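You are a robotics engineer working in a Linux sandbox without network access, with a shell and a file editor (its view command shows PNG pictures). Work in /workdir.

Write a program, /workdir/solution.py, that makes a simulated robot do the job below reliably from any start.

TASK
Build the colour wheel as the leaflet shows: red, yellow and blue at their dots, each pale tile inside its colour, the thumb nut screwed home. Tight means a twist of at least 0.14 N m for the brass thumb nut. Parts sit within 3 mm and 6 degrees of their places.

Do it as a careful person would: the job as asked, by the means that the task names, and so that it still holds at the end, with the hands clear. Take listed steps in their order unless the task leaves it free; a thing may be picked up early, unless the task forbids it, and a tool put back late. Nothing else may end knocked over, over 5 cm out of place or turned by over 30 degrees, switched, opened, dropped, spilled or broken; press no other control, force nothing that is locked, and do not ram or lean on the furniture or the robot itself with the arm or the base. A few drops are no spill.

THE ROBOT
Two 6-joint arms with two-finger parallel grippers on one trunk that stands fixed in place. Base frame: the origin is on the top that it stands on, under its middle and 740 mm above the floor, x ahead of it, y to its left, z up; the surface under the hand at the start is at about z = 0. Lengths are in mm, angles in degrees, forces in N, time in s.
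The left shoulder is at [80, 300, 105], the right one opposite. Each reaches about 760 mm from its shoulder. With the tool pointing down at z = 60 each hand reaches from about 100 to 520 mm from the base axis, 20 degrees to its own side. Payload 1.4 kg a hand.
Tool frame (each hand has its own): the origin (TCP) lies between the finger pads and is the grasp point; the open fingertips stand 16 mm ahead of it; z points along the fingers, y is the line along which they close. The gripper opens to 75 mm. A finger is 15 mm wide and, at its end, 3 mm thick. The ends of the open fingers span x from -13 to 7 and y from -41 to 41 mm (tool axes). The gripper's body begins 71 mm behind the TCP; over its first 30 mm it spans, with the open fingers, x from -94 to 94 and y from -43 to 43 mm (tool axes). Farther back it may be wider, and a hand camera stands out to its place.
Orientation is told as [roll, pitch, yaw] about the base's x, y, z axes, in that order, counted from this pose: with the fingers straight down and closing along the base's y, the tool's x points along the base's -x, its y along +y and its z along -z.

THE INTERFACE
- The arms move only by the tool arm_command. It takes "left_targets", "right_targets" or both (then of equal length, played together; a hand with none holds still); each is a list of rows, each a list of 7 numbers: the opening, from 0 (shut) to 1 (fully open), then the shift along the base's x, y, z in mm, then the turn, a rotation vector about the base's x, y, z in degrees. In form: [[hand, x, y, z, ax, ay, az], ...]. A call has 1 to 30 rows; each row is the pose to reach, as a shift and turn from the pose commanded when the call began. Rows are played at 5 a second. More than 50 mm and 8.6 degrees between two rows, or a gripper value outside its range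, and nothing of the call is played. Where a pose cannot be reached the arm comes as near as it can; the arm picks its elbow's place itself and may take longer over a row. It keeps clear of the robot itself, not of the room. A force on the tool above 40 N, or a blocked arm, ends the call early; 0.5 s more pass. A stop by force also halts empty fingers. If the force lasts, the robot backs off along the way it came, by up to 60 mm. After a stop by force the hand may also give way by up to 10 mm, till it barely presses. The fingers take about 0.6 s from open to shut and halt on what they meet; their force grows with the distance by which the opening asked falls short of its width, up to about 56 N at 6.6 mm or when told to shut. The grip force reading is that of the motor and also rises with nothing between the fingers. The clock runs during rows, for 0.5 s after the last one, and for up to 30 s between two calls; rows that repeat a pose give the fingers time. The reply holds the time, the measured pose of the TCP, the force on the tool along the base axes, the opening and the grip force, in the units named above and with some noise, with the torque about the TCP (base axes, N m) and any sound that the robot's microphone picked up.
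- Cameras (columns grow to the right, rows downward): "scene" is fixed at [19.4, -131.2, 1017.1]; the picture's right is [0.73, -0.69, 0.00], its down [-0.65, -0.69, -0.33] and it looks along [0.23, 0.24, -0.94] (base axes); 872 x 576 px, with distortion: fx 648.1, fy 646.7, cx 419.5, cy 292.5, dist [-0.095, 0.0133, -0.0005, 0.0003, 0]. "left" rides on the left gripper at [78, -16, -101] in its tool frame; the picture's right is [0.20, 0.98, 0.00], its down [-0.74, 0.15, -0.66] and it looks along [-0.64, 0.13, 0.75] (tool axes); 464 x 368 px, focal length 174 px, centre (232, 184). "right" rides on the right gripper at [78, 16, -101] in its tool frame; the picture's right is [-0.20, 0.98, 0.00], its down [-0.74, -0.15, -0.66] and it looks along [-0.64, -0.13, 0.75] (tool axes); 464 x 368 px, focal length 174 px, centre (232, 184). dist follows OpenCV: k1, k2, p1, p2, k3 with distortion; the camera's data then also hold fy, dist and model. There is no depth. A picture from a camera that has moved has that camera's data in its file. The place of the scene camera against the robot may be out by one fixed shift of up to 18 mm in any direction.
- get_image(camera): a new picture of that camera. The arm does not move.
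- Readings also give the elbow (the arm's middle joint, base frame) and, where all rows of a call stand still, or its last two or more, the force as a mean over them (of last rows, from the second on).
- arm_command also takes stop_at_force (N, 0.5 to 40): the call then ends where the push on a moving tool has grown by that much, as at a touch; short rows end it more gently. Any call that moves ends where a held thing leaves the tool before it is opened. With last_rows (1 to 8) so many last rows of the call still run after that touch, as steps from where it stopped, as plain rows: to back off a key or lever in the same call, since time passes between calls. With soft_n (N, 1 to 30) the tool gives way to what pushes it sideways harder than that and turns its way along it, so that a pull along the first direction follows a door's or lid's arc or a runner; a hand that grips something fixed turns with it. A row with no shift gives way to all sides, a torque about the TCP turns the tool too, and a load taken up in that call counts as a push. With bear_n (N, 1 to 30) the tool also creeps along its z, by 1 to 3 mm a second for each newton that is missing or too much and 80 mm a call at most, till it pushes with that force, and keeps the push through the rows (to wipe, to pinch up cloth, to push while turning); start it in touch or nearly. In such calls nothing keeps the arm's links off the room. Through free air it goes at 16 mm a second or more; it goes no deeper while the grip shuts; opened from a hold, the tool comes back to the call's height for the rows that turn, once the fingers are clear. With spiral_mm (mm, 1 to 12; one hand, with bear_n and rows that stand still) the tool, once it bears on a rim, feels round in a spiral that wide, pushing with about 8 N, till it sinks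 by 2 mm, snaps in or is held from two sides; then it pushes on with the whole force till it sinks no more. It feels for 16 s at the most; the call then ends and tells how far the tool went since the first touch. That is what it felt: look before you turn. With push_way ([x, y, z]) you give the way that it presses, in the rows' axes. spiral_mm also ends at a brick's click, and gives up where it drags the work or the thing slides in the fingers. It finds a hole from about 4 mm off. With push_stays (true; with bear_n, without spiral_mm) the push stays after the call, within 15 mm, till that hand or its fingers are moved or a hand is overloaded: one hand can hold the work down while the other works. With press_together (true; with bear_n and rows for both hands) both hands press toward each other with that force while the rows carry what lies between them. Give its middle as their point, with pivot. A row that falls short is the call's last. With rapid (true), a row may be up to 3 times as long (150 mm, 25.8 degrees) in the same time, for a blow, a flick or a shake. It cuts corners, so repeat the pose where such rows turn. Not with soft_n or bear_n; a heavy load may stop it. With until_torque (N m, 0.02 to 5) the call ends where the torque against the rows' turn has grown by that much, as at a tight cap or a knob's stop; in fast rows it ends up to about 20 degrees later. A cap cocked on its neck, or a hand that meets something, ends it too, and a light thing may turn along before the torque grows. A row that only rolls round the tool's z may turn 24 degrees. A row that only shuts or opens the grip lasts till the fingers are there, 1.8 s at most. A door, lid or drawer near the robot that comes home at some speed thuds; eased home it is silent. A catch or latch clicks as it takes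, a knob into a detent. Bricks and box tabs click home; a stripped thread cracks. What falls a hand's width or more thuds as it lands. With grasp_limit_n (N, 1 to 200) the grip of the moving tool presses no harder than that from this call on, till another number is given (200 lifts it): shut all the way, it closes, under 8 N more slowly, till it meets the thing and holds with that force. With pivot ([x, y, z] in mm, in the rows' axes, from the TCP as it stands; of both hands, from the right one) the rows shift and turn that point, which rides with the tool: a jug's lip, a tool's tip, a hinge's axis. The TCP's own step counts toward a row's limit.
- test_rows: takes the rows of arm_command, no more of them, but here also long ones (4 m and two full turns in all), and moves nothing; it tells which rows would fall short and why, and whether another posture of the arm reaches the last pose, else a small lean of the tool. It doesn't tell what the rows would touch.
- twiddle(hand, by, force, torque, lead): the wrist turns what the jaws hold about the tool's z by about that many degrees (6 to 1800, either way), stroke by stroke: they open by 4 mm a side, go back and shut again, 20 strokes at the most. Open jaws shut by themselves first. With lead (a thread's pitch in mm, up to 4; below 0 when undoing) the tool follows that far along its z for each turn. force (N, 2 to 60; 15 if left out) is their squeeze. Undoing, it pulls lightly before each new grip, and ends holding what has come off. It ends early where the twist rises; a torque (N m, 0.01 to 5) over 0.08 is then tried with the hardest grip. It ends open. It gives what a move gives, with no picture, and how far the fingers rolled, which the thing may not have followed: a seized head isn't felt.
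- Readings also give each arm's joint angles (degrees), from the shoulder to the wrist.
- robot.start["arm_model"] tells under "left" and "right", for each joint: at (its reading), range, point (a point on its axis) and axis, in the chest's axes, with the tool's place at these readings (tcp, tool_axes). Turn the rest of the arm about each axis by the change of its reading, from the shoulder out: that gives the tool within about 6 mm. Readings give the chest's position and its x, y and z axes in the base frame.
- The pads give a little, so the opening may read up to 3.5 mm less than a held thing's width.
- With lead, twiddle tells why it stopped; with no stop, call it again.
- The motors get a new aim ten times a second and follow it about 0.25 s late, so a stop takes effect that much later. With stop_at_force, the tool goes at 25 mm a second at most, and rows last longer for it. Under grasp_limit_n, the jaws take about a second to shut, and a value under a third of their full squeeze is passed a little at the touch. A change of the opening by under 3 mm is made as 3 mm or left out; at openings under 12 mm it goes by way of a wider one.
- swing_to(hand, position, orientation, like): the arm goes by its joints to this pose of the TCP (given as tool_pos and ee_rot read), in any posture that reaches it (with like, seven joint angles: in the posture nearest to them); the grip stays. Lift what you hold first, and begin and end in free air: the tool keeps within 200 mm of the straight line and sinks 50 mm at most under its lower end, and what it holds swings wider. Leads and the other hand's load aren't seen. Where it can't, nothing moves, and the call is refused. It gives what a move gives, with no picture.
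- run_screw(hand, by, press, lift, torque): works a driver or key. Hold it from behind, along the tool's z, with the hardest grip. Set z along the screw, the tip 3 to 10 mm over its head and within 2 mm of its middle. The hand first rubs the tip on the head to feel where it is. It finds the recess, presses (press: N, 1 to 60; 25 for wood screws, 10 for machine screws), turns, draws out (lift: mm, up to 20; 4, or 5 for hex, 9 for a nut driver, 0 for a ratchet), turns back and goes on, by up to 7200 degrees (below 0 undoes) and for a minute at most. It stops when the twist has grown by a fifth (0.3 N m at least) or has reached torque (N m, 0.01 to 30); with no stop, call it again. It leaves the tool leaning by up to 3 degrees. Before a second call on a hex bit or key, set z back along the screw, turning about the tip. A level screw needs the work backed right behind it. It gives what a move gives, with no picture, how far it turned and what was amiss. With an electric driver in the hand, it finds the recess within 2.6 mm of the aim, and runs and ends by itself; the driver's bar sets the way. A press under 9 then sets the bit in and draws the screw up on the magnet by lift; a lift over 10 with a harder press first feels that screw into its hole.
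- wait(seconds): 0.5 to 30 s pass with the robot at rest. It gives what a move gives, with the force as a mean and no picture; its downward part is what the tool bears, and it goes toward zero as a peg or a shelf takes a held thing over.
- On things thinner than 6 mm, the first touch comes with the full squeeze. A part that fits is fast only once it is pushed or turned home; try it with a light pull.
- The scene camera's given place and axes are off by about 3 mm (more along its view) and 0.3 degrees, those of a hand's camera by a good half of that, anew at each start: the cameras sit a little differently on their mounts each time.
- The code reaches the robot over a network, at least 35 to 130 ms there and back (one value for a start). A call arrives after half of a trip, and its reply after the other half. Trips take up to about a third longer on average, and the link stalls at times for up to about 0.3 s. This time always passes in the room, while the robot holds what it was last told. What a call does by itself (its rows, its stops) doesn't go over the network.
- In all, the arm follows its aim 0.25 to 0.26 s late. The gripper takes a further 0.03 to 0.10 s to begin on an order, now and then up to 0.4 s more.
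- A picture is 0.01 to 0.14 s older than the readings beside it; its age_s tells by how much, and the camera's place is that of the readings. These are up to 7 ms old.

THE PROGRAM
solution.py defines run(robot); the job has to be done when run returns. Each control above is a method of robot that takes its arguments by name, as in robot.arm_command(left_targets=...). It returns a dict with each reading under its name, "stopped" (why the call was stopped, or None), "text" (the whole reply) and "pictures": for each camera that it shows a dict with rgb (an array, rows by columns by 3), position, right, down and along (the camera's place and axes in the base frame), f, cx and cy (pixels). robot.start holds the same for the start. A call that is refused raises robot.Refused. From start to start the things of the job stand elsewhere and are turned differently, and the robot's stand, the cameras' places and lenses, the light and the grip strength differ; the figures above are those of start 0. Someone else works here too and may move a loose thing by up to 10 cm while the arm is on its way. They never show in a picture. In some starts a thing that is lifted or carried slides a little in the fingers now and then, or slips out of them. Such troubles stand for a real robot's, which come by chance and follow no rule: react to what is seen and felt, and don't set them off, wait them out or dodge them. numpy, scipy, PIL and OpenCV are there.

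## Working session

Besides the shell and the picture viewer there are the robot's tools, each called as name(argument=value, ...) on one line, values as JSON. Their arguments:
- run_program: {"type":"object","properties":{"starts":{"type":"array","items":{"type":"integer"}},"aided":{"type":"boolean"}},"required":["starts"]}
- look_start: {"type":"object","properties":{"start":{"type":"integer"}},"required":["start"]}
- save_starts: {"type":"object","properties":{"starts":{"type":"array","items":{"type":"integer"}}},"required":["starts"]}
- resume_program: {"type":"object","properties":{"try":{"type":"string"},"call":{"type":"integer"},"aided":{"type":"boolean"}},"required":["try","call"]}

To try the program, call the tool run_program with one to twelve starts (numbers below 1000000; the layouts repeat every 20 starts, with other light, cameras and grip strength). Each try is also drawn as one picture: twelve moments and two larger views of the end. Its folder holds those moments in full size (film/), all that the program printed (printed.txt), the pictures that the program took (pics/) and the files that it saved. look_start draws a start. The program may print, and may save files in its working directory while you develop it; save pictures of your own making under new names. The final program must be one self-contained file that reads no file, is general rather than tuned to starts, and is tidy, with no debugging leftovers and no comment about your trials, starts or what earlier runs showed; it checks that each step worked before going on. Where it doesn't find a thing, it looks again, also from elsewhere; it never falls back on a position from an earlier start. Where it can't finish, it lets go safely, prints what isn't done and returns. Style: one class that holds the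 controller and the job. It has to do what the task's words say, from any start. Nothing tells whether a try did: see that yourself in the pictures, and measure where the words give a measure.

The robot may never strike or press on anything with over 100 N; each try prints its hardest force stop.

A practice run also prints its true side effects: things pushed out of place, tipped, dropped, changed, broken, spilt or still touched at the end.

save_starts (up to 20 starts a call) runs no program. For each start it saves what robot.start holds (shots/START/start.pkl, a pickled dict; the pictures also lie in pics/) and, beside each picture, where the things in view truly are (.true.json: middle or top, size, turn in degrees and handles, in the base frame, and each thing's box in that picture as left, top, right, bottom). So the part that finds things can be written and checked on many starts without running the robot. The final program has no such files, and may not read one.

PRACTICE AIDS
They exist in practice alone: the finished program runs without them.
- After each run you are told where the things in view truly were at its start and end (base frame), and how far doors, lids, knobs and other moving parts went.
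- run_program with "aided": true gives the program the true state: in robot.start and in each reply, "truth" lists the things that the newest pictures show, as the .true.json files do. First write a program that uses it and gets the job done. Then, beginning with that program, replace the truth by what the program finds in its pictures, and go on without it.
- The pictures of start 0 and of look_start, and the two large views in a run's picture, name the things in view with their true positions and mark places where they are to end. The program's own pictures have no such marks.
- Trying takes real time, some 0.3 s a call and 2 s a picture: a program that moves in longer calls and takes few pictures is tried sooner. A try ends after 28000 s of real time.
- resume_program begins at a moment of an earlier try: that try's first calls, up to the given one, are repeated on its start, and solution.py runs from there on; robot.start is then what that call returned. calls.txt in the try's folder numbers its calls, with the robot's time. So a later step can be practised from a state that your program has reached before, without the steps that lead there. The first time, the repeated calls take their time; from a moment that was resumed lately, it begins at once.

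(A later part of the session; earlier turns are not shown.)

```bash
cd /workdir && sed -n 420,900p solution.py
```

```text
    yaws = np.arange(0, shape.period - 1e-6, 3.5 / shape.span) if shape.plate else [0.0]
    best, best_yaw = np.zeros(valid.shape, np.float32), np.zeros(valid.shape)
    for yaw in yaws:
        turn = level_pose(0, 0, 0, yaw)[:2, :2].T
        cells = tuple(np.round(points @ turn * scale).astype(int).T + middle)
        doubled = 2 * (np.arctan2(normals[:, 1], normals[:, 0]) + yaw)
        score = 0
        for field, wave in zip(fields, (np.cos, np.sin)):
            kernel = np.zeros((2 * middle + 1,) * 2, np.float32)
            np.add.at(kernel, cells, wave(doubled) / len(points))
            score = score + cv2.filter2D(field, -1, kernel, borderType=cv2.BORDER_CONSTANT)
        best_yaw[score > best] = yaw
        best = np.maximum(best, score)
    fits = []
    for cell in peaks(best, 12, 2, 0.2):
        away = np.r_[grid[cell][:2] - view.pose[:2, 3], 0] / (view.pose[2, 3] - floor)
        for slide, turn in product((0, 5), np.arange(12) * np.pi / 6 if shape is ON_EDGE else [0]):
            start = level_pose(*(np.r_[grid[cell][:2], floor] + slide * away), best_yaw[cell] + turn)
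            fits.append(fit_edges(view, shape, start, (20, 20, *play, 20), (3, 2, 1.5)))
    found = []
    for fit in sorted(fits, key=lambda fit: -fit.share):
        if fit.share > 0.45 and fit.count > 30 and all(gap(fit.pose, other.pose) > 18 for other in found):
            whole = len(part_edges(shape, carry(inverse(fit.pose), view.pose[:3, 3]))[0])
            fit.shape, fit.worth = shape, fit.share * np.sqrt(min(1, fit.count / whole))
            fit.colours = [colour_of(view, shape, fit.pose)]
            found.append(fit)
    return found


def turn_to_dots(view, pose):
    """The board's pose turned in sixths till its x axis points at the red dot, and how clear that is."""
    rays = raised(circle(6) * DOT_RADIUS, 0)
    pixels = project(view, carry(pose, rays))
    beside = project(view, carry(pose @ level_pose(0, 0, 0, 8 * DEG), rays))
    shown = (sample(view.hidden, pixels, 1) == 0) & (sample(view.hidden, beside, 1) == 0)
    ratio = (sample(view.image, pixels) + 5) / (sample(view.image, beside) + 5)
    tints = np.array([[1, 0.3, 0.3], [1, 1, 1], [0.35, 0.5, 0.95], [1, 1, 1], [1, 0.95, 0.35], [1, 1, 1]])
    ratio /= ratio.max(1, keepdims=True)
    misfit = [(((np.roll(ratio, -k, 0) - tints) ** 2).sum(1) * np.roll(shown, -k)).sum() for k in range(6)]
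    first, second = np.argsort(misfit)[:2]
    return pose @ level_pose(0, 0, 0, first * np.pi / 3), misfit[second] - misfit[first]


def spot_board(view, pivot, tilts):
    """Search a whole picture for the board, allowing for a hand that leans by these tilts about the pivot."""
    scale, trials = 0.4, []
    radii = np.hypot(*np.mgrid[-52:53, -52:53]) / scale
    rim, around = (radii > 99) & (radii < 115), (abs(radii - DOT_RADIUS) > 11) & (abs(radii - DOT_RADIUS) < 21)
    for tilt in tilts:
        lean = pose_of(pivot, np.r_[tilt, 0]) @ pose_of(-pivot)
        leaning = SimpleNamespace(**{**vars(view), "pose": lean @ view.pose})
        image, valid, grid = top_view(leaning, pivot, 400, LATTICE_Z, scale)
        whiteness = image.min(2) / (image.max(2) + 30) * valid
        sums = [[cv2.filter2D(layer.astype(np.float32), -1, (band / band.sum()).astype(np.float32),
                              borderType=cv2.BORDER_CONSTANT) for layer in (whiteness, valid)]
                for band in (rim, around)]
        (inside, inside_seen), (outside, outside_seen) = sums
        score = (inside / (inside_seen + 1e-3) - outside / (outside_seen + 1e-3)) * np.sqrt(abs(inside_seen))
        score[np.minimum(inside_seen, outside_seen) < 0.25] = 0
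        trials += [(score[cell], inverse(lean), grid[cell]) for cell in peaks(score, 2, 8, 0.03)]
    spread = 0.7 if len(tilts) == 1 else 4
    sigma, fits = (30, 30, 4 * spread, spread, spread, 30), []
    for _, unlean, centre in sorted(trials, key=lambda trial: -trial[0])[:4]:
        for yaw in np.arange(0, 60, 10) * DEG:
            fits.append(fit_edges(view, None, unlean @ level_pose(*centre, yaw), sigma, (9, 6, 4, 2.5, 1.5)))
    best = max(fits, key=lambda fit: fit.share * fit.count, default=None)
    if best is None or best.share < 0.5 or best.count < 150:
        return None
    pose, clarity = turn_to_dots(view, best.pose)
    return fit_edges(view, None, pose, sigma, (2, 1.5)) if clarity > 0.12 else None


def rim_colours(view, board):
    """Samples of the board's white rim."""
    pixels = project(view, carry(board, raised(circle(90) * DOT_RADIUS, 0)))
    return sample(view.image, pixels)[sample(view.hidden, pixels, 1) == 0]


def white_of(samples):
    """A camera's colour cast, from samples of something white that aren't overexposed."""
    samples = samples[np.argsort(samples.max(1))]
    samples = samples[:max(40, (samples.max(1) < 250).sum())]
    return np.median(samples / samples.max(1, keepdims=True), axis=0)


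def hide(view, shape, pose, margin):
    """Mark the pixels that a part hides."""
    for outline, heights in ((circle(16) * shape.radius, (shape.foot, shape.top)), (shape.points, shape.plate)):
        if heights:
            corners = np.vstack([raised(outline, z) for z in heights])
            cover(view.hidden, project(view, carry(pose, corners)), margin)


def make_view(picture, pose, tool, opening, white):
    """A hand camera's picture with its true pose, and the pixels that the gripper hides."""
    image = cv2.GaussianBlur(np.asarray(picture["rgb"], np.float32), (0, 0), 0.6)
    view = SimpleNamespace(image=image, pose=pose, f=picture["f"], white=white,
                           centre=np.array([picture["cx"], picture["cy"]]) - 0.5,
                           hidden=np.ones(image.shape[:2], np.uint8))
    view.hidden[3:int(0.68 * len(image)), 3:-3] = 0
    for side in (1, -1):
        cover(view.hidden, project(view, carry(tool, (FINGER + (0, opening / 2, 0)) * (1, side, 1))), 3)
    return view


# -------------------------------------------------------------------------------------------- an arm

def describe_arm(start, side):
    """An arm's geometry, and room for what is learnt about it."""
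    model, chest = start["arm_model"][side], np.array(start["chest position"])
    axes, tool = np.array(model["axis"], float)[JOINTS], read_tool(start, side)
    arm = SimpleNamespace(side=side, sign=1 if side == "left" else -1,
                          at=np.radians(model["at"])[JOINTS], limits=np.radians(model["range"])[JOINTS],
                          axes=axes / np.linalg.norm(axes, axis=1, keepdims=True),
                          points=np.array(model["point"])[JOINTS] + chest,
                          home=axes_pose(model["tool_axes"], model["tcp"] + chest),
                          mount=inverse(tool) @ read_camera(start["pictures"][side]),
                          errors=np.zeros(15), white=np.ones(3), aim=tool, opening=OPEN, board=None, parked=True)
    arm.joints = solve(arm, tool, arm.at)
    return arm


def forward(arm, joints):
    """The tool's pose as the arm reads it, and its Jacobian."""
    pose, axes, points = np.eye(4), [], []
    for axis, point, angle in zip(arm.axes, arm.points, joints - arm.at):
        axes.append(pose[:3, :3] @ axis)
        points.append(pose[:3, :3] @ point + pose[:3, 3])
        link = pose_of(turn=axis * angle)
        link[:3, 3] = point - link[:3, :3] @ point
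        pose = pose @ link
    pose = pose @ arm.home
    return pose, np.vstack([np.cross(axes, pose[:3, 3] - points).T, np.transpose(axes)])


def solve(arm, pose, joints):
    """Joint readings for a pose as the arm reads it, or None."""
    for _ in range(25):
        now, jacobian = forward(arm, joints)
        miss = np.r_[pose[:3, 3] - now[:3, 3], turn_of(pose @ inverse(now))]
        if abs(miss).max() < 1e-3:
            return joints
        step = np.linalg.lstsq(jacobian, miss, rcond=None)[0]
        joints = joints + step * min(1, 0.5 / abs(step).max())
    return None


def true_tool(arm, joints, errors=None):
    """Where the tool really is. The errors are six joint offsets, six of the camera's mount and a shift."""
    errors = arm.errors if errors is None else errors
    return moved(forward(arm, joints + errors[:6])[0], errors[12:])


def true_mount(arm, errors=None):
    """Where the camera really sits in the tool's frame."""
    errors = arm.errors if errors is None else errors
    return arm.mount @ pose_of(errors[6:9], errors[9:12])


def bearing(arm, pose):
    """Direction from the arm's base to a pose."""
    return np.arctan2(pose[1, 3] - arm.points[0, 1], pose[0, 3] - arm.points[0, 0])


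def joints_for(arm, tool):
    """Joint readings that truly bring the tool to this pose, whatever the joints' limits, or None."""
    heading = bearing(arm, tool @ pose_of((-44, 0, -120)))
    roll = wrap(yaw_of(tool @ DOWN) - heading)
    seed = np.r_[heading / arm.axes[0, 2], np.radians([25, 85, 60, 90]), roll / arm.axes[5, 2]]
    joints = solve(arm, moved(tool, -arm.errors[12:]), seed)
    return None if joints is None else joints - arm.errors[:6]


def leeway(arm, joints):
    """How far the joints are from their limits."""
    if joints is None:
        return -np.inf
    return min((joints - arm.limits[:, 0]).min(), (arm.limits[:, 1] - joints).min())


def joints_leaning(arm, tool):
    """Joint readings for the pose, with the fingers leaning outward as far as the wrist's limit demands."""
    heading = bearing(arm, tool)
    for lean in np.arange(0, 45, 2) * DEG:
        joints = joints_for(arm, moved(tool, turn=lean * np.array([np.sin(heading), -np.cos(heading), 0])))
        if leeway(arm, joints) > 2 * DEG:
            return joints
    return None


def joints_pushing(arm, tool, force):
    """The joints' aim with which the tool, held at this pose, pushes with this force."""
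    joints = joints_leaning(arm, tool)
    return None if joints is None else joints + forward(arm, joints)[1][:3].T @ force / STIFFNESS


def upright(x, y, z, yaw, lean=0.0):
    """A tool pose with the fingers down, or leaning away from the camera."""
    return level_pose(x, y, z, yaw) @ DOWN @ pose_of(turn=(0, -lean, 0))


# ----------------------------------------------------------------------------------------- the parts

def list_parts():
    """The parts in the leaflet's order, each with its colour and its seat in the board's frame."""
    def part(name, shape, tint, seat):
        return SimpleNamespace(name=name, shape=shape, tint=tint, seat=seat, placed=False,
                               seen=None, near=np.array([330, 0]), fallen=False, failures=[], misses=[])

    parts = [part(f"{kind} {name} tile", shape, tints[k],
                  level_pose(0, 0, POCKET_Z - LATTICE_Z, angle * DEG) @ pose_of((shape.seat_radius, 0, 0)))
             for k, (kind, shape) in enumerate((("large", LARGE), ("pale", SMALL)))
             for name, (angle, *tints) in COLOURS.items()]
    z = 0.0
    for name, shape, tint in (("spacer", SPACER, (29, 0.5)), ("pointer", POINTER, None),
                              ("thumb nut", NUT, (42, 0.78))):
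        parts.append(part(name, shape, tint, level_pose(0, 0, z, POINTER_YAW)))
        z += shape.top
    return parts


def colour_misfit(part, colours):
    """How far the colours seen of a thing are from a part's; up to about 16 it may be that part."""
    def misfit(hue, saturation, value, doubt):
        if part.tint is None:
            return (np.maximum(0, value - 0.3) / 0.06) ** 2
        spread = 16 if 90 < part.tint[0] < 320 else 8
        return (wrap(hue - part.tint[0], 360) / spread) ** 2 + ((saturation - part.tint[1]) / 0.09) ** 2 + doubt

    return np.average([min(misfit(*colour.T).min(), 30) for colour in colours],
                      weights=[len(colour) ** -0.5 for colour in colours])


def tipped(out, up, tilt, twist):
    """A tile's pose in the frame of its seat at a stage of TIPPING."""
    return pose_of((out, 0, up), (0, -tilt * DEG, twist * DEG))


def entry_of(part):
    """The pose, in the frame of its seat, in which a part is lined up."""
    if part.shape.hole:
        return pose_of((0, 0, POST_Z - LATTICE_Z - part.seat[2, 3] + HOVER))
    return tipped(*TIPPING[0][:4])


def alike_poses(shape, pose):
    """The poses in which a part looks the same."""
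    return [pose @ level_pose(0, 0, 0, yaw) for yaw in np.arange(0, 2 * np.pi - 1e-6, shape.period or np.pi / 6)]


def grasps_of(shape):
    """Poses of the tool in a part's frame, each with a cost, the upright ones first."""
    grasps, yaws = [], range(-105, 106, 15) if shape is SMALL else range(-180, 180, 15)
    if shape is POINTER or shape is ON_EDGE:
        yaws = (0, 180)
    for lean, cost in ((0, 0), (10 * DEG, 1.5), (-10 * DEG, 4.5), (20 * DEG, 6), (30 * DEG, 12)):
        z = shape.grip_z + TIP * (np.cos(lean) - 1) + 5 * abs(np.sin(lean))     # the fingertips stay as high
        grasps += [(upright(0, 0, z, yaw * DEG, lean), cost) for yaw in yaws]
    return grasps


def clearance(points, opening):
    """How far these points in the tool's frame are, at least, from the fingers and the gap between them."""
    x, y, z = points[points[:, 2] < TIP].T
    depth = (TIP - z) / 74
    beside = [-6 - 56 * depth - x, x - 5 - 5 * depth, abs(y) - opening / 2 - 3 - 20 * depth]
    return np.max(beside, axis=0).min(initial=np.inf)


def merit(fit):
    """How well a thing's edges matched, less what its tilt makes doubtful."""
    return fit.worth - 0.6 * np.arccos(min(1, fit.pose[2, 2]))


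class ColourWheel:
    """The controller of both arms, and the job."""

    def __init__(self, robot):
        self.robot, self.reply = robot, robot.start
        self.arms = [describe_arm(robot.start, side) for side in ("left", "right")]
        self.parts = list_parts()
        self.pointer, self.nut = self.parts[-2:]
        self.held = None                        # the part in hand
        self.taken, self.grip = None, None      # its pose in the tool's frame when it was taken, and now
        self.homes = []                         # where the parts lay at first
        self.far = 510.0                        # the leaflet stands beyond this x
        self.tight = False

    # ---------------------------------------------------------------------------------------- moving

    def command(self, arm, rows, aim, **options):
        """Play rows that end at this aim. False if the arm was stopped; its aim is then where it stands."""
        self.reply = self.robot.arm_command(**{arm.side + "_targets": rows}, **options)
        tool = read_tool(self.reply, arm.side)
        self.read_joints(arm, tool)
        stopped = self.reply["stopped"] or "out of reach" in self.reply["text"]
        arm.aim = tool if stopped else aim
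        return not stopped

    def read_joints(self, arm, tool):
        """Take over the arm's joint readings, refined by the finer reading of its tool."""
        coarse = np.radians(self.reply[arm.side + "_joint angles"])[JOINTS]
        fine = solve(arm, tool, coarse)
        arm.joints = coarse if fine is None else fine

    def width(self, arm):
        return self.reply[arm.side + "_width"]

    def tool(self, arm):
        return true_tool(arm, arm.joints)

    def play(self, arm, path):
        """Send an arm along these joint readings, about one row for each. False if it was stopped."""
        poses = [arm.aim]
        for pose in (forward(arm, joints)[0] for joints in path if joints is not None):
            last = poses[-1]
            shift, turn = pose[:3, 3] - last[:3, 3], turn_of(pose @ inverse(last))
            steps = int(max(np.linalg.norm(shift) / 48, np.linalg.norm(turn) / (8.3 * DEG))) + 1
            poses += [moved(last, shift * k / steps, turn * k / steps) for k in range(1, steps + 1)]
        poses.pop(0)
        while poses:
            rows = []
            while poses and len(rows) < 30:
                turn = turn_of(poses[0] @ inverse(arm.aim)) / DEG
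                if np.linalg.norm(turn) > 165:
                    break
                last = poses.pop(0)
                rows.append(np.r_[arm.opening / OPEN, last[:3, 3] - arm.aim[:3, 3], turn].tolist())
            if not self.command(arm, rows, last):
                return False
        return True

    def ease_along(self, arm, legs, fade=10):
        """Short moves, each a pose, the push there and a number of rows, with a dither against sticking."""
        path = [solve(arm, arm.aim, arm.joints)]
        for pose, force, rows in legs:
            goal = joints_pushing(arm, pose, np.array(force, float))
            if goal is None or path[0] is None:
                return False
            path += list(np.linspace(path[-1], goal, rows + 1)[1:])
        path = path[1:] + path[-1:] * fade
        return self.play(arm, [joints + DITHER * (-1) ** k * min(1, (len(path) - 1 - k) / fade)
                               for k, joints in enumerate(path)])

    def ease_to(self, arm, tool):
        """A short move through free air, from which the arm's lag is learnt unless something holds the hand up."""
        distance = np.linalg.norm(tool[:3, 3] - self.tool(arm)[:3, 3])
        arrived = self.ease_along(arm, [(tool, (0, 0, 0), int(distance / 7) + 1)])
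        read = read_tool(self.reply, arm.side)
        lag = read[:3, 3] - arm.aim[:3, 3]
        if arrived and (lag[2] < 0 or self.reply[arm.side + "_force"][2] < 4):
            arm.aim = moved(arm.aim, np.where(abs(lag) > 4, 0.8, [0.5, 0.5, 0.2]) * lag,
                            0.4 * turn_of(read @ inverse(arm.aim)))

    def touch_down(self, arm, tool):
        """Lower the hand till it rests lightly on something that is expected at this pose."""
        for beyond in (7, 12):
            self.ease_along(arm, [(moved(tool, (0, 0, -beyond)), (0, 0, 0), 5)], 6)
            if self.tool(arm)[2, 3] > tool[2, 3] - beyond + 5:
                return True
        return False

    def vertical(self, arm, start, z, pace=20.0):
        """Joint readings that take the tool from a pose straight up or down to a height."""
        heights = np.linspace(start[2, 3], z, int(abs(z - start[2, 3]) / pace) + 2)[1:]
        return [joints_leaning(arm, at_height(start, height)) for height in heights]

    def cruising_height(self, arm, tool):
        """The TCP height at which the hand and its load pass over the knobs and, near it, over the post."""
        below, span = (self.held.shape.grip_z, max(50, self.held.shape.span)) if self.held else (16, 50)
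        near = np.clip((span + 80 - gap(tool, arm.board)) / 50, 0, 1) if arm.board is not None else 1
        return below + 54 + 36 * near

    def travel(self, arm, goal):
        """Up, across and down to a tool pose. False if the arm didn't get there."""
        if arm.parked:
            for other in self.arms:
                if not other.parked:
                    self.park(other)
        arm.parked = False
        here = self.tool(arm)
        above = [at_height(pose, max(pose[2, 3], self.cruising_height(arm, pose))) for pose in (here, goal)]
        first, last = (joints_leaning(arm, pose) for pose in above)
        if first is None or last is None:
            return False
        path = self.vertical(arm, here, above[0][2, 3]) + [first]
        steps = int(max(gap(here, goal) / 32, abs(last - first).max() / (7 * DEG))) + 2
        for share in np.linspace(0, 1, steps + 1)[1:]:
            pose = true_tool(arm, first + (last - first) * share)
            pose[0, 3] = min(pose[0, 3], max(here[0, 3], goal[0, 3]) + 5)
            z = (1 - share) * above[0][2, 3] + share * above[1][2, 3]
            path.append(joints_leaning(arm, at_height(pose, max(z, self.cruising_height(arm, pose)))))
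        path += [last] + self.vertical(arm, above[1], goal[2, 3])
        self.play(arm, path + path[-1:])
        return np.linalg.norm(self.tool(arm)[:3, 3] - goal[:3, 3]) < 16

    def rise(self, arm, by, pace=10.0):
        here = self.tool(arm)
        path = self.vertical(arm, here, here[2, 3] + by, pace)
        self.play(arm, path + path[-1:])

    def set_jaws(self, arm, opening, **options):
        """Open or shut the jaws while the hand stands still."""
        arm.opening = opening
        self.command(arm, [[opening / OPEN, 0, 0, 0, 0, 0, 0]] * 2, arm.aim, **options)

    def park(self, arm):
        """Move a hand out of the other one's way."""
        arm.parked = False
        self.travel(arm, upright(330, arm.sign * 450, 120, arm.sign * 0.4))
        arm.parked = True

    # --------------------------------------------------------------------------------------- looking

    def look(self, arm):
        """A new view from an arm's camera."""
        picture = self.robot.get_image(camera=arm.side)["pictures"][arm.side]
        self.read_joints(arm, read_camera(picture) @ inverse(arm.mount))
        tool = self.tool(arm)
        return make_view(picture, tool @ true_mount(arm), tool, self.width(arm) + 1, arm.white)

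    def fit_board(self, view, pose, spread):
        """Refine the board's pose on the edges that its tiles leave in sight."""
        view = SimpleNamespace(**{**vars(view), "hidden": view.hidden.copy()})
        for part in self.parts:
            if part.placed:
                hide(view, part.shape, pose @ part.seat @ pose_of((0, 0, 4)), 1)
        sigma = (10, 10, 4 * spread, spread, spread, 10)
        fit = fit_edges(view, None, levelled(pose, LATTICE_Z), sigma, (6, 4, 2.5, 1.5, 1.5))
        return fit.pose if fit.share > 0.6 and fit.count > 70 else None

    def find_board(self, arm, view, spread=0.5):
        """Bring the board's pose up to date from a picture; spread is how far (degrees) the hand may lean."""
        pose = self.fit_board(view, arm.board, spread)
        if pose is None:
            fit = spot_board(view, self.tool(arm)[:3, 3], [np.zeros(2)])
            pose = None if fit is None else self.fit_board(view, fit.pose, spread)
            if pose is None:
                return False
            change = levelled(pose, LATTICE_Z) @ inverse(levelled(arm.board, LATTICE_Z))
            for other in self.arms:
                other.board = None if other.board is None else change @ other.board
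        arm.board = pose
        return True

    def seek_board(self, arm):
        """Look for the board from several sides, and give the picture that shows it."""
        for turn, lean in ((0, 0), (50, 0), (-50, 0), (0, 15), (0, -15)):
            self.travel(arm, self.viewpoint(arm, arm.board, turn * DEG, lean * DEG, 145))
            view = self.look(arm)
            if self.find_board(arm, view, 1.0):
                return view
        raise RuntimeError("the board can't be found")

    def look_at_board(self, arm):
        """A picture that shows the board: from where the hand is or, failing that, from elsewhere."""
        view = self.look(arm)
        return view if self.find_board(arm, view) else self.seek_board(arm)

    def viewpoint(self, arm, target, turn, lean, z=125):
        """A tool pose that looks at a target, turned by so much from the arm's own heading."""
        yaw = bearing(arm, target) + turn
        place = target[:2, 3] - (40 + 200 * lean) * np.array([np.cos(yaw), np.sin(yaw)])
        base = arm.points[0, :2]
        radius = np.linalg.norm(place - base)
        return upright(*(base + (place - base) * np.clip(radius, 210, 390) / radius), z, yaw, lean)

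    def fit_errors(self, arm, sightings, touched=False):
        """Choose the arm's errors so that all sightings show one level board. Gives the worst misfit."""
        spread = np.r_[np.array([0.6, 0.6, 0.6, 4, 3, 2]) * DEG, [2] * 3, [0.15 * DEG] * 3]
        noise = np.array([0.8, 0.8, 0.5, 0.1 * DEG, 0.1 * DEG, 0.2 * DEG])

        def boards(errors):
            return [true_tool(arm, joints, errors) @ true_mount(arm, errors) @ seen for joints, seen in sightings]

        def misfits(values):
            errors, board = values[:15], inverse(level_pose(*values[15:17], LATTICE_Z, values[17]))
            tip = carry(inverse(true_mount(arm, errors) @ sightings[-1][1]), np.array([0, 0, TIP]))
            at_home = true_tool(arm, arm.at, errors)[:3, 3] - arm.home[:3, 3]
            return np.concatenate([offset_of(board @ pose) / noise for pose in boards(errors)]
                                  + [[touched * tip[2] / 0.2], errors[:12] / spread, at_home / (3, 3, 12)])
```

```bash
cd /workdir && sed -n 900,1200p solution.py
```

```text
                                  + [[touched * tip[2] / 0.2], errors[:12] / spread, at_home / (3, 3, 12)])

        last = boards(arm.errors)[-1]
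        result = least_squares(misfits, np.r_[arm.errors, last[:2, 3], yaw_of(last)], x_scale="jac")
        arm.errors = result.x[:15]
        arm.board = boards(arm.errors)[-1]
        return abs(result.fun[:-15]).max()

    def calibrate(self, arm):
        """Learn an arm's errors and its camera's colour cast from several views of the board."""
        tilts = [np.array([a, b]) * DEG for a in (-4, 0, 4) for b in (-4, 0, 4)]
        for x, y in ((310, 100), (260, 40), (330, 180), (240, 140)):
            self.travel(arm, upright(x, arm.sign * y, 140, -arm.sign * 0.4))
            view = self.look(arm)
            fit = spot_board(view, self.tool(arm)[:3, 3], tilts)
            if fit is None:
                continue
            sightings, whites = [(arm.joints, inverse(view.pose) @ fit.pose)], [rim_colours(view, fit.pose)]
            worst = self.fit_errors(arm, sightings)
            for turn, lean, z in ((75, 0, 125), (0, -12, 110), (-75, 0, 125), (0, 18, 125)):
                self.travel(arm, self.viewpoint(arm, arm.board, turn * DEG, lean * DEG, z))
                view = self.look(arm)
                if self.find_board(arm, view, 3 / len(sightings)):
                    sightings.append((arm.joints, inverse(view.pose) @ arm.board))
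                    whites.append(rim_colours(view, arm.board))
                    worst = self.fit_errors(arm, sightings)
            arm.white = white_of(np.vstack(whites))
            if len(sightings) >= 4 and worst < 5 and self.touch_rim(arm):
                sightings.append((arm.joints, inverse(self.tool(arm) @ true_mount(arm)) @ arm.board))
                worst = self.fit_errors(arm, sightings, True)
                self.rise(arm, 30)
                if worst < 5:
                    return
        raise RuntimeError("the board can't be found")

    def touch_rim(self, arm):
        """Rest the shut fingertips on the board's rim and look at the board from there."""
        heading = bearing(arm, arm.board)
        x, y = arm.board[:2, 3] - DOT_RADIUS * np.array([np.cos(heading), np.sin(heading)])
        tool = upright(x, y, LATTICE_Z + TIP, heading)
        arm.opening = 0
        self.travel(arm, moved(tool, (0, 0, 20)))
        self.ease_to(arm, moved(tool, (0, 0, 9)))
        return self.touch_down(arm, tool) and self.find_board(arm, self.look(arm))

    def recognise(self, arm, view):
        """Add the loose things in a picture to those seen before."""
        loose = [part for part in self.parts if not part.placed]
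        fits = []
        for shape in (LARGE, SMALL, SPACER, POINTER, NUT):
            alike = [part for part in loose if part.shape is shape]
            fits += [fit for fit in (spot_parts(view, shape, self.tool(arm)[:3, 3], TRAY_Z, FLAT) if alike else [])
                     if fit.worth > shape.least and gap(fit.pose, arm.board) > BOARD_RADIUS
                     and min(colour_misfit(part, fit.colours) for part in alike) < 16]
        self.share_out(fits)

    def share_out(self, fits=()):
        """Decide by shape and colour which of the loose things, known or newly seen, is which part."""
        loose, things = [part for part in self.parts if not part.placed], []
        for fit in sorted([part.seen for part in loose if part.seen] + list(fits), key=lambda fit: -fit.worth):
            same = next((thing for thing in things if gap(thing.pose, fit.pose) < 22), None)
            if same is None and fit.pose[0, 3] < self.far:
                things.append(fit)
            elif same and same.shape is fit.shape:
                same.colours = same.colours + fit.colours
        misfits = np.array([[colour_misfit(part, thing.colours) if thing.shape is part.shape else np.inf
                             for thing in things] for part in loose])
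        likely = misfits < np.minimum(16, misfits.min(0) + 4)
        costs = np.where(likely, misfits + [20 * (1 - thing.worth) for thing in things], 30)
        choice = dict(zip(*linear_sum_assignment(costs)))
        for k, part in enumerate(loose):
            part.seen = things[choice[k]] if k in choice and likely[k, choice[k]] else None

    def recognise_fallen(self, arm, view, part):
        """Look for a part that fell: it may lie askew, on the board or on other parts, and the nut on the post."""
        def plausible(fit):
            return (fit.worth > part.shape.least and colour_misfit(part, fit.colours) < 7
                    and fit.pose[0, 3] < self.far and (fit.pose[2, 3] < 45 or gap(fit.pose, arm.board) < 5)
                    and all(np.linalg.norm(fit.pose[:3, 3] - pose[:3, 3]) > 8 for pose in others)
                    and sum(gap(fit.pose, pose) < 18 for pose in part.misses) < 3)

        others = [arm.board @ other.seat if other.placed else other.seen.pose for other in self.parts
                  if other is not part and other.shape is part.shape and (other.placed or other.seen)]
        ways = list(product(POSTURES if part is self.nut else [part.shape], (TRAY_Z, POCKET_Z, LATTICE_Z)))
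        ways += [(NUT, LATTICE_Z + part.seat[2, 3] + 6)] if part is self.nut else []
        fits = [fit for shape, floor in ways for fit in spot_parts(view, shape, self.tool(arm)[:3, 3], floor, ASKEW)
                if plausible(fit)]
        part.seen = max(fits, key=lambda fit: fit.worth - colour_misfit(part, fit.colours) / 40, default=None)

    def peer_at(self, arm, place, turn=0.0):
        """A view of a place on the table from close by."""
        arm.opening = OPEN
        tool = self.viewpoint(arm, level_pose(*place, 0, 0), turn, -8 * DEG, 90)
        self.travel(arm, at_height(tool, max(90, self.cruising_height(arm, tool))))
        return self.look(arm)

    def examine(self, arm, nut):
        """Tell from three sides which way up the fallen nut lies, if that's what was seen."""
        where, fits = nut.seen.pose, []
        for turn in (50, -50, 0):
            view = self.peer_at(arm, where[:2, 3], turn * DEG)
            fits += [fit for shape in POSTURES for fit in spot_parts(view, shape, where[:3, 3], where[2, 3], ASKEW)
                     if gap(fit.pose, where) < 18 and colour_misfit(nut, fit.colours) < 16]
        nut.shape = max(POSTURES, key=lambda shape: sum(max(0, merit(fit) - 0.4) for fit in fits if fit.shape is shape))
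        nut.seen = max((fit for fit in fits if fit.shape is nut.shape and fit.worth > 0.6), key=merit, default=None)
        if not nut.seen:
            nut.misses.append(where)

    def survey(self, arm):
        """Look over the tray on this arm's side of the board."""
        middle = arm.board[1, 3] + arm.sign * 265
        arm.opening = OPEN
        for x, y, lean in ((380, -50, 0), (250, -50, -12), (250, 50, -12), (380, 50, 0)):
            self.travel(arm, upright(x, middle + arm.sign * y, 90, 0, lean * DEG))
            self.recognise(arm, self.look(arm))

    def search(self, part):
        """Look for a part all over the table, first near where it was last; then once more, as if it had fallen."""
        places = [part.near] + [np.array([x, y]) for x in (200, 310, 420) for y in range(-480, 481, 120)]
        places.sort(key=lambda place: np.linalg.norm(place - part.near))
        for fallen, (x, y) in product((part.fallen or part.shape.lie is not None, True), places):
            arm, part.fallen = self.arms[int(y < 0)], fallen
            view = self.peer_at(arm, (x + 20, y))
            self.recognise(arm, view)
            if fallen and not part.seen:
                self.recognise_fallen(arm, view, part)
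            if fallen and part.seen and part is self.nut:
                self.examine(arm, part)
            if part.seen:
                return
        raise RuntimeError(f"the {part.name} can't be found")

    # -------------------------------------------------------------------------------------- planning

    def strain(self, arm, tool):
        """How awkward a tool pose is: near a joint's limit, the arm's base, the mast, the post or the leaflet."""
        corners, post = carry(tool, BODY), carry(inverse(tool), raised([arm.board[:2, 3]], POST_Z))
        from_base, from_mast = (np.linalg.norm(corners[:, :2] - xy, axis=1).min() for xy in (arm.points[0, :2], 0))
        if from_base < 80 or from_mast < 60 or (np.hypot(*post[0, :2]) > 10 and clearance(post, 20) < 8):
            return np.inf
        room = leeway(arm, joints_for(arm, tool))
        if room < 3.5 * DEG:
            return np.inf
        overhang = (corners[:, 0] - 0.55 * corners[:, 2]).max() - self.far + 10
        return (7 * DEG / room) ** 2 + max(0, 100 - from_base) / 4 + max(0, overhang) / 5

    def crowding(self, arm, part, tool):
        """How awkward it is for the open fingers that the knobs and the pointer on the board are so near."""
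        points = [np.zeros((0, 3))]
        for other in self.parts:
            if other.placed:
                shape, pose = other.shape, inverse(tool) @ arm.board @ other.seat
                points.append(carry(pose, raised(circle(12) * shape.radius, shape.top)))
                points += [carry(pose, raised(shape.points, shape.face))] if shape is POINTER else []
        return 3 * max(0, 5 - clearance(np.vstack(points), 2 * part.shape.radius + 11))

    def best_move(self, part, source, targets, entry, upright_only=False):
        """The cheapest (cost, arm, grasp, target) that takes a part from a pose to one of an arm's targets."""
        best = (np.inf, None, None, None)
        for arm in self.arms:
            for grasp, cost in grasps_of(part.shape):
                if cost >= best[0] or (cost and upright_only):
                    break
                cost += 3 * sum(side == arm.side and np.linalg.norm(turn_of(failed @ inverse(grasp))) < 25 * DEG
                                for side, failed in part.failures)
                cost += self.strain(arm, source @ grasp)
                cost += self.crowding(arm, part, source @ grasp) if part.fallen else 0
                for target in targets(arm):
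                    total = cost
                    for pose in (target @ entry, target):
                        total += self.strain(arm, pose @ grasp) / 2 if total < best[0] else 0
                    if total < best[0]:
                        best = (total, arm, grasp, target)
        return best

    def free_spot(self, part, yaw):
        """A pose with this yaw on the bare table between the arms, and the room that a part has there."""
        obstacles = [((0, 0), 60), (self.arms[0].board[:2, 3], BOARD_RADIUS)] + [(xy, 70) for xy in self.homes]
        obstacles += [(other.seen.pose[:2, 3], other.shape.span) for other in self.parts
                      if other.seen and other is not part]
        places = np.array(list(product(np.arange(100, self.far - 100, 10), range(-120, 121, 10))))
        outlines = places[:, None] + carry(level_pose(0, 0, 0, yaw), raised(part.shape.points[::3], 0))[:, :2]
        room = np.min([np.linalg.norm(outlines - xy, axis=2).min(1) - radius for xy, radius in obstacles], axis=0)
        best = np.argmax(np.minimum(room, 35) - np.linalg.norm(places - (210, 0), axis=1) / 20)
        return level_pose(*places[best], 0, yaw), room[best]

    def plan(self, part):
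        """The arm, grasp and target for a part's next move, and the step that ends it: in its place, or on the way."""
        def direct(source):
            return self.best_move(part, source, lambda arm: alike_poses(part.shape, arm.board @ part.seat),
                                  entry_of(part), part.shape is NUT)

        if part.shape.lie is not None:
            return self.plan_turn(part)
        lying, deliver = levelled(part.seen.pose), self.insert
        cost, *move = (np.inf,) if part.fallen else direct(lying)
        for yaw in np.arange(0, part.shape.period or 1e-3, np.pi / 6):
            spot, room = self.free_spot(part, yaw)
            onward = 3.5 + max(0, 20 - room) / 2
            onward += direct(spot)[0] if onward + 0.5 < cost else np.inf
            if onward < cost:
                stops = alike_poses(part.shape, spot)
                first, *way = self.best_move(part, lying, lambda arm: stops, pose_of((0, 0, 15)))
                if first + onward < cost:
                    cost, move, deliver = first + onward, way, self.set_down
        if cost == np.inf:
            raise RuntimeError(f"the {part.name} is out of reach")
        return (*move, deliver)

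    def plan_turn(self, nut):
        """The same for a nut that isn't upright: to the middle of an emptied tray, or a quarter turn there."""
        def strain(arm, pose):
            return self.strain(arm, pose @ first) + self.strain(arm, pose @ last)

        first, last = (upright(0, 0, z, 0, lean * DEG) @ pose_of((0, 0, 4 - TIP)) for z, lean in nut.shape.stroke)
        lying, spots = levelled(nut.seen.pose), {}
        for arm in self.arms:
            x, y = np.mean([xy for xy in self.homes if arm.sign * (xy[1] - arm.board[1, 3]) > 0], axis=0)
            poses = [level_pose(x - 30, y, TRAY_Z, yaw * DEG) for yaw in range(0, 360, 10)]
            spots[arm.side] = [pose for pose in poses if strain(arm, pose) < 1]
            pose = min(alike_poses(nut.shape, lying), key=lambda pose: strain(arm, pose))
            if gap(pose, poses[0]) < 35 and strain(arm, pose) < 4:
                nut.seen.pose = pose
                return arm, first, pose @ last @ inverse(first), self.turn_over
        cost, *move = self.best_move(nut, lying, lambda arm: spots[arm.side], pose_of((0, 0, 15)))
        if cost == np.inf:
            raise RuntimeError("the thumb nut is out of reach")
        return (*move, self.set_down)

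    # -------------------------------------------------------------------------------------- handling

    def refit(self, view, part, slack):
        """Bring a lying part's pose up to date if it is still there, give or take the slack."""
        thing, play = part.seen, ASKEW if part.fallen else FLAT
        steps = {0, -slack, slack}
        fits = [fit_edges(view, part.shape, moved(thing.pose, shift), (8, 8, *play, 8), (6, 4, 2.5, 1.5, 1.5))
                for shift in product(steps, steps, steps if part.fallen else [0])]
        fit = max((fit for fit in fits if fit.pose[2, 3] > LOWEST), key=share_of, default=None)
        if fit is None:
            return False
        glares = part.shape.lie is not None     # the nut's flat faces do, to a hand that leans back
        colour = thing.colours[0] if glares else colour_of(view, part.shape, fit.pose)
        if fit.share < part.shape.least or fit.count < 30 or colour_misfit(part, [colour]) > 25:
            return False
        thing.pose, thing.colours = fit.pose if part.fallen else levelled(fit.pose), thing.colours + [colour]
        return True

    def approach(self, arm, part, grasp):
        """Bring the open fingers just above a part's grip, following it in pictures. False if it isn't there."""
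        def above(height):
            return moved(levelled(thing.pose) @ grasp, (0, 0, height))

        thing = part.seen
        arm.opening, part.near = 2 * part.shape.radius + 11, thing.pose[:2, 3]
        self.travel(arm, above(32))
        view = self.look(arm)
        if not self.refit(view, part, 9):
            part.seen = None
            self.recognise(arm, view)
            return False
        if gap(self.tool(arm), above(32)) > 7:
            self.ease_to(arm, above(28))
        for tolerance in (2.5, 2.5, 4):
            self.ease_to(arm, above(8))
            self.refit(self.look(arm), part, 0)
            if gap(self.tool(arm), above(8)) < tolerance:
                self.share_out()
                return part.seen is thing
        return False

    def pick(self, arm, part, grasp):
        """Feel for the height of a part that the fingers are above, and lift it. False if that fails."""
        shape, lying = part.shape, levelled(part.seen.pose)
        resting = moved(grasp, (0, 0, -carry(grasp, FINGER)[:, 2].min() if shape.hole else 0))
        touched = self.touch_down(arm, lying @ resting)
        felt = self.tool(arm)[2, 3] - resting[2, 3]
        if felt > max(0, lying[2, 3]) + (12 if part.fallen else 7):
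            return False
        if touched:
            lying[2, 3] = felt
        if shape.hole or not touched:
            self.ease_to(arm, lying @ grasp)
        for squeeze in (15, 200):               # gently till the fingers meet the part, then with all their force
            self.set_jaws(arm, 0, grasp_limit_n=squeeze)
        self.held, self.taken = part, inverse(self.tool(arm)) @ lying
        self.taken[1, 3] = 0
        self.grip = self.taken
        if self.holding(arm):
            part.misses = []
            self.rise(arm, 30)
            view = self.look(arm)
            if part is self.nut and shape is not ON_EDGE and view.pose[2, 2] > -0.9:    # its boss shows aslant
                part.shape = max(NUT, OVERTURNED, key=lambda side: self.fit_held(arm, view, side).share)
                part.seen.shape = part.shape
            if self.check_grip(arm, view):
                return True
        self.let_go(arm)
        return False

    def holding(self, arm):
        """Whether the jaws are as wide as the part in hand."""
```

```bash
cd /workdir && sed -n 1200,1490p solution.py
```

```text
        """Whether the jaws are as wide as the part in hand."""
        return abs(self.width(arm) + 1.5 - 2 * self.held.shape.radius) < 4

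    def let_go(self, arm):
        """Open the jaws a little and draw them up; a part that they no longer hold counts as fallen."""
        part, pose = self.held, self.tool(arm) @ self.grip
        part.near, part.seen.pose = pose[:2, 3], levelled(pose, min(TRAY_Z, pose[2, 3]))
        part.fallen, self.held = not self.holding(arm), None
        if part.fallen:
            print(f"The {part.name} isn't in the fingers.")
            part.seen = None
        self.set_jaws(arm, 2 * part.shape.radius + 11)
        self.rise(arm, 30)

    def fit_held(self, arm, view, shape):
        """Fit a shape to what the fingers hold; that may have slid along the pads."""
        tool = self.tool(arm)
        return max((fit_edges(view, shape, tool @ pose_of((shift, 0, 0)) @ self.grip, (3, 0.5, 0.3, 0.4, 0.4, 6),
                              prior=tool @ self.taken, axes=tool) for shift in (0, -2.5, 2.5)), key=share_of)

    def check_grip(self, arm, view):
        """Measure how the held part sits in the fingers, and hide it in the view. False if it's gone."""
        shape, tool = self.held.shape, self.tool(arm)
        if not self.holding(arm):
            return False
        fit = self.fit_held(arm, view, shape)
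        self.grip = inverse(tool) @ fit.pose
        hide(view, shape, fit.pose, 3)
        return True

    def hand_for(self, pose):
        """The tool pose that holds the part in this pose."""
        return pose @ inverse(self.grip)

    def held_offset(self, arm, pose):
        """How far the held part is from a pose, in that pose's axes."""
        return offset_of(inverse(pose) @ self.tool(arm) @ self.grip)

    def set_down(self, arm, target):
        """Leave the held part in this pose on the table or a tray. False if it fell."""
        part = self.held
        if self.holding(arm):
            self.travel(arm, self.hand_for(moved(target, (0, 0, 15))))
        if self.holding(arm):
            self.touch_down(arm, self.hand_for(target))
        self.let_go(arm)
        return not part.fallen

    def turn_over(self, arm, target):
        """Set the nut down nearly a quarter turn on, from where it tips into its next posture. False if it fell."""
        nut, lying = self.held, self.held.seen.pose
        if self.set_down(arm, target):
            nut.shape = nut.seen.shape = nut.shape.turned
            nut.seen.pose = lying
        return not nut.fallen

    def line_up(self, arm, entry):
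        """Hold the part at a pose in the board's frame, going by pictures that show both. False if that fails."""
        for _ in range(8):
            goal = self.hand_for(arm.board @ entry)
            if not self.holding(arm) or leeway(arm, joints_for(arm, goal)) < 2 * DEG:
                return False
            high = gap(goal, self.tool(arm)) > 15
            if high:
                self.travel(arm, at_height(goal, max(goal[2, 3] + 8, self.cruising_height(arm, goal))))
            else:
                if self.tool(arm)[2, 3] > goal[2, 3] + 20:
                    self.travel(arm, moved(goal, (0, 0, 8)))
                self.ease_to(arm, goal)
            view = self.look(arm)
            if not self.check_grip(arm, view):
                return False
            if not self.find_board(arm, view):
                self.seek_board(arm)
                continue
            miss = self.held_offset(arm, arm.board @ entry)
            if not high and np.hypot(*miss[:2]) < 1.8:
                break
        return np.linalg.norm(self.held_offset(arm, arm.board @ entry)[:3]) < 5

    def tip_in(self, arm, seat):
        """Dip a tile's inner edge into its pocket, slide it against the inner wall and lay it flat."""
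        self.ease_along(arm, [(self.hand_for(seat @ tipped(*place)), seat[:3, :3] @ (-inward, 0, -down), rows)
                              for *place, inward, down, rows in TIPPING[1:]], 6)
        return self.held_offset(arm, seat)[2] < 2.5

    def slip_on(self, arm, seat):
        """Feel a part onto the post in a small spiral and lower it; the nut must stop at its thread."""
        def leg(x, y, z, rows, push=0.0):
            return self.hand_for(seat @ pose_of((x, y, z))), (0, 0, -push), rows

        top = entry_of(self.held)[2, 3] - HOVER
        spiral = np.c_[fan(0, 4 * np.pi, 11) * np.linspace(2, 4.5, 11)[:, None], top - np.linspace(4, 7, 11)]
        self.ease_along(arm, [leg(0, 0, top - 4, 6), *(leg(*place, 2) for place in spiral), leg(0, 0, top - 10, 5)], 6)
        sunk = top - self.held_offset(arm, seat)[2]
        if self.held.shape is NUT:
            return 3.2 < sunk < 8
        if sunk < 4:
            return False
        self.ease_along(arm, [leg(0, 0, top / 3, 6), leg(0, 0, 0, 6, 2.5)], 6)
        return self.held_offset(arm, seat)[2] < 3

    def insert(self, arm, target):
        """Bring the held part to its seat and leave it there. False if it was put back or fell."""
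        part = self.held
        seat = inverse(arm.board) @ target
        for _ in range(2):
            if part.shape is OVERTURNED or not self.line_up(arm, seat @ entry_of(part)):
                break
            if (self.slip_on if part.shape.hole else self.tip_in)(arm, arm.board @ seat) and self.holding(arm):
                self.let_go(arm)
                part.seen, part.placed = None, part.shape is NUT or self.seated(arm, part)
                part.fallen = not part.placed
                return part.placed
            self.rise(arm, entry_of(part)[2, 3] - self.held_offset(arm, arm.board @ seat)[2], 4)
        self.set_down(arm, part.seen.pose)
        return False

    def seated(self, arm, part):
        """Whether the part that was just let go is seen in its place."""
        view = self.look_at_board(arm)
        fit = fit_edges(view, part.shape, arm.board @ part.seat, (1, 1, 0.3, 0.3, 0.3, 1.5), (2.5, 1.5, 1.5))
        return fit.share > 0.35

    # -------------------------------------------------------------------------------------- screwing

    def nut_hand(self, arm, yaw, height):
        """The tool pose that grips the nut when that stands so high above its seat."""
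        return upright(*arm.board[:2, 3], LATTICE_Z + self.nut.seat[2, 3] + height + NUT.grip_z + 3, yaw)

    def longest_stroke(self, arm):
        """The longest run of clockwise yaws, up to a good half turn, through which an arm can turn the nut."""
        runs = [[]]
        for yaw in bearing(arm, arm.board) + np.arange(119, -120, -7) * DEG:
            free = all(self.strain(arm, self.nut_hand(arm, yaw, height)) < 6 for height in (0, 10))
            runs.append(runs[-1] + [yaw] if free else [])
        return max(runs, key=len)[-29:]

    def nut_height(self, arm, estimate):
        """How high the nut stands above its seat, sought near an estimate; that itself if a picture doesn't tell."""
        view = self.look(arm)
        if not self.find_board(arm, view):
            return estimate
        seat = levelled(arm.board) @ self.nut.seat
        fit = max((fit_edges(view, NUT, moved(seat, (0, 0, z)), (0.3, 0.3, 3, 0.3, 0.3, 1), (2.5, 1.5, 1.5))
                   for z in (estimate - 2, estimate, estimate + 2)), key=share_of)
        return fit.pose[2, 3] - seat[2, 3] if fit.share > NUT.least else estimate

    def swing_round_nut(self, arm, yaw, height):
        """Bring the open fingers round the nut at this yaw."""
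        goal, here = self.nut_hand(arm, yaw, height), self.tool(arm)
        arm.opening = 2 * NUT.radius + 12
        if gap(goal, here) > 5 or here[2, 3] > goal[2, 3] + 12:
            self.travel(arm, moved(goal, (0, 0, 20)))
            self.look_at_board(arm)
            self.travel(arm, self.nut_hand(arm, yaw, height + 20))
        else:
            heading = bearing(arm, arm.board)
            start = heading + wrap(yaw_of(here @ DOWN) - heading)
            yaws = np.linspace(start, yaw, int(abs(yaw - start) / (7.5 * DEG)) + 2)
            self.play(arm, [joints_leaning(arm, self.nut_hand(arm, step, height)) for step in yaws])
        self.ease_to(arm, self.nut_hand(arm, yaw, height))

    def turn_nut(self, arm, yaws, height, push):
        """Turn the gripped nut through these yaws while bearing down on it. Gives the twist that is read."""
        path = [joints_pushing(arm, self.nut_hand(arm, yaw, height), np.array([0, 0, -push])) for yaw in yaws]
        self.play(arm, path + path[-1:] * 2)
        return self.reply[arm.side + "_ft_torque"][2]

    def tighten(self, arm, stroke, height, twists):
        """One stroke in small steps, pressing the board down so that it stays put. True if the nut got tight.

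        The twists read so far are nearly all the wrist's own friction, so only what exceeds their median counts.
        """
        self.turn_nut(arm, stroke[:1], height, 5)
        tight = False
        for yaw in np.arange(stroke[0], stroke[-1], -3.5 * DEG):
            twists.append(self.turn_nut(arm, [yaw], height, 10))
            beyond = np.array(twists[-5:]) - np.median(twists)
            tight = beyond[-1] > TIGHT + 0.16 or beyond.mean() > TIGHT + 0.08
            if tight or self.reply["stopped"] or self.width(arm) < 2 * NUT.radius - 4:
                break
        hand = self.tool(arm)
        self.play(arm, [joints_pushing(arm, hand, np.array([0, 0, -push])) for push in (8, 6, 4, 2, 0, 0)])
        return tight

    def screw_home(self, nut):
        """Run the nut down in long, light strokes, and tighten it when it is near the pointer."""
        arm, stroke = max(((arm, self.longest_stroke(arm)) for arm in self.arms), key=lambda pair: len(pair[1]))
        if len(stroke) < 3:
            raise RuntimeError("the thumb nut is out of reach")
        drop = PITCH * (stroke[0] - stroke[-1]) / (2 * np.pi)
        height, expected, twists, tight = 8.0, 10.0, [], False
        while not tight and expected > -10:
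            self.swing_round_nut(arm, stroke[0], height)
            height, expected = self.nut_height(arm, max(0, height - drop)), expected - drop
            last = min(height, expected) < drop + 0.7
            self.set_jaws(arm, 0, grasp_limit_n=45 if last else 15)
            nut.placed = abs(self.width(arm) - 2 * NUT.radius) < 4
            if nut.placed and last:
                tight = self.tighten(arm, stroke, height, twists)
            elif nut.placed:
                twists.append(self.turn_nut(arm, stroke, height, 1.5))
            self.set_jaws(arm, 2 * NUT.radius + 12)
            if not nut.placed:
                nut.fallen, height = True, 8.0
                self.install(nut)
        self.rise(arm, 25)
        self.tight = tight and self.nut_height(arm, height) < 2.5

    # --------------------------------------------------------------------------------------- the job

    def install(self, part):
        """Get a part into its place, in as many moves and tries as that takes."""
        for _ in range(30):
            if part.shape is NUT and part.failures and not part.fallen:
                self.straighten_pointer()
            if not part.seen:
                self.search(part)
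            if part.shape is NUT and min(gap(part.seen.pose, arm.board) for arm in self.arms) < 5:
                part.seen, part.placed = None, True     # it fell onto the post
                return
            arm, grasp, target, deliver = self.plan(part)
            lying = part.seen.pose
            if not (self.approach(arm, part, grasp) and self.pick(arm, part, grasp) and deliver(arm, target)):
                print(f"The {part.name} needs another try.")
                part.failures.append((arm.side, grasp))
                part.misses.append(lying)
            elif part.placed:
                return
        raise RuntimeError(f"the {part.name} doesn't go into its place")

    def straighten_pointer(self):
        """Put the pointer on anew if a mishap with the nut has knocked it round."""
        arm = self.arms[int(self.arms[0].board[1, 3] < 0)]
        view = self.seek_board(arm)
        seat = arm.board @ self.pointer.seat
        fit = max((fit_edges(view, POINTER, seat @ level_pose(0, 0, 0, yaw), (1, 1, 0.3, 0.3, 0.3, 4), (3, 2, 1.5))
                   for yaw in np.arange(-90, 90, 4) * DEG), key=share_of)
        if fit.share > 0.5 and abs(yaw_of(inverse(seat) @ fit.pose)) > 4 * DEG:
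            fit.shape, fit.worth, fit.colours = POINTER, fit.share, [colour_of(view, POINTER, fit.pose)]
            self.pointer.seen, self.pointer.placed = fit, False
            self.install(self.pointer)

    def prepare(self):
        """Calibrate the arms, and find the board and every part."""
        for arm in self.arms:
            self.calibrate(arm)
            self.survey(arm)
        for part in self.parts:
            if not part.seen:
                self.search(part)
        self.homes = [part.seen.pose[:2, 3] for part in self.parts if part.seen]
        self.far = sorted(x for x, _ in self.homes)[-2] + 45
        self.share_out()

    def assemble(self):
        """Put the parts in place in the leaflet's order, and screw the nut home."""
        for part in self.parts:
            self.install(part)
        self.screw_home(self.nut)

    def finish(self):
        """Put down what is still in hand, clear the hands away and tell what is left undone."""
        for arm in self.arms:
            if not arm.parked:
                with suppress(self.robot.Refused):
                    if self.held:
                        self.set_down(arm, levelled(self.held.seen.pose))
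                    self.park(arm)
        undone = [f"the {part.name} isn't in its place" for part in self.parts if not part.placed]
        undone += [] if self.tight else ["the thumb nut isn't tight"]
        print("Not done: " + "; ".join(undone) if undone else "The colour wheel is built and its nut is tight.")

    def work(self):
        """Do the whole job."""
        try:
            self.prepare()
            self.assemble()
        except (RuntimeError, self.robot.Refused) as trouble:
            print("Stopped:", trouble)
        finally:
            self.finish()


def run(robot):
    ColourWheel(robot).work()
```

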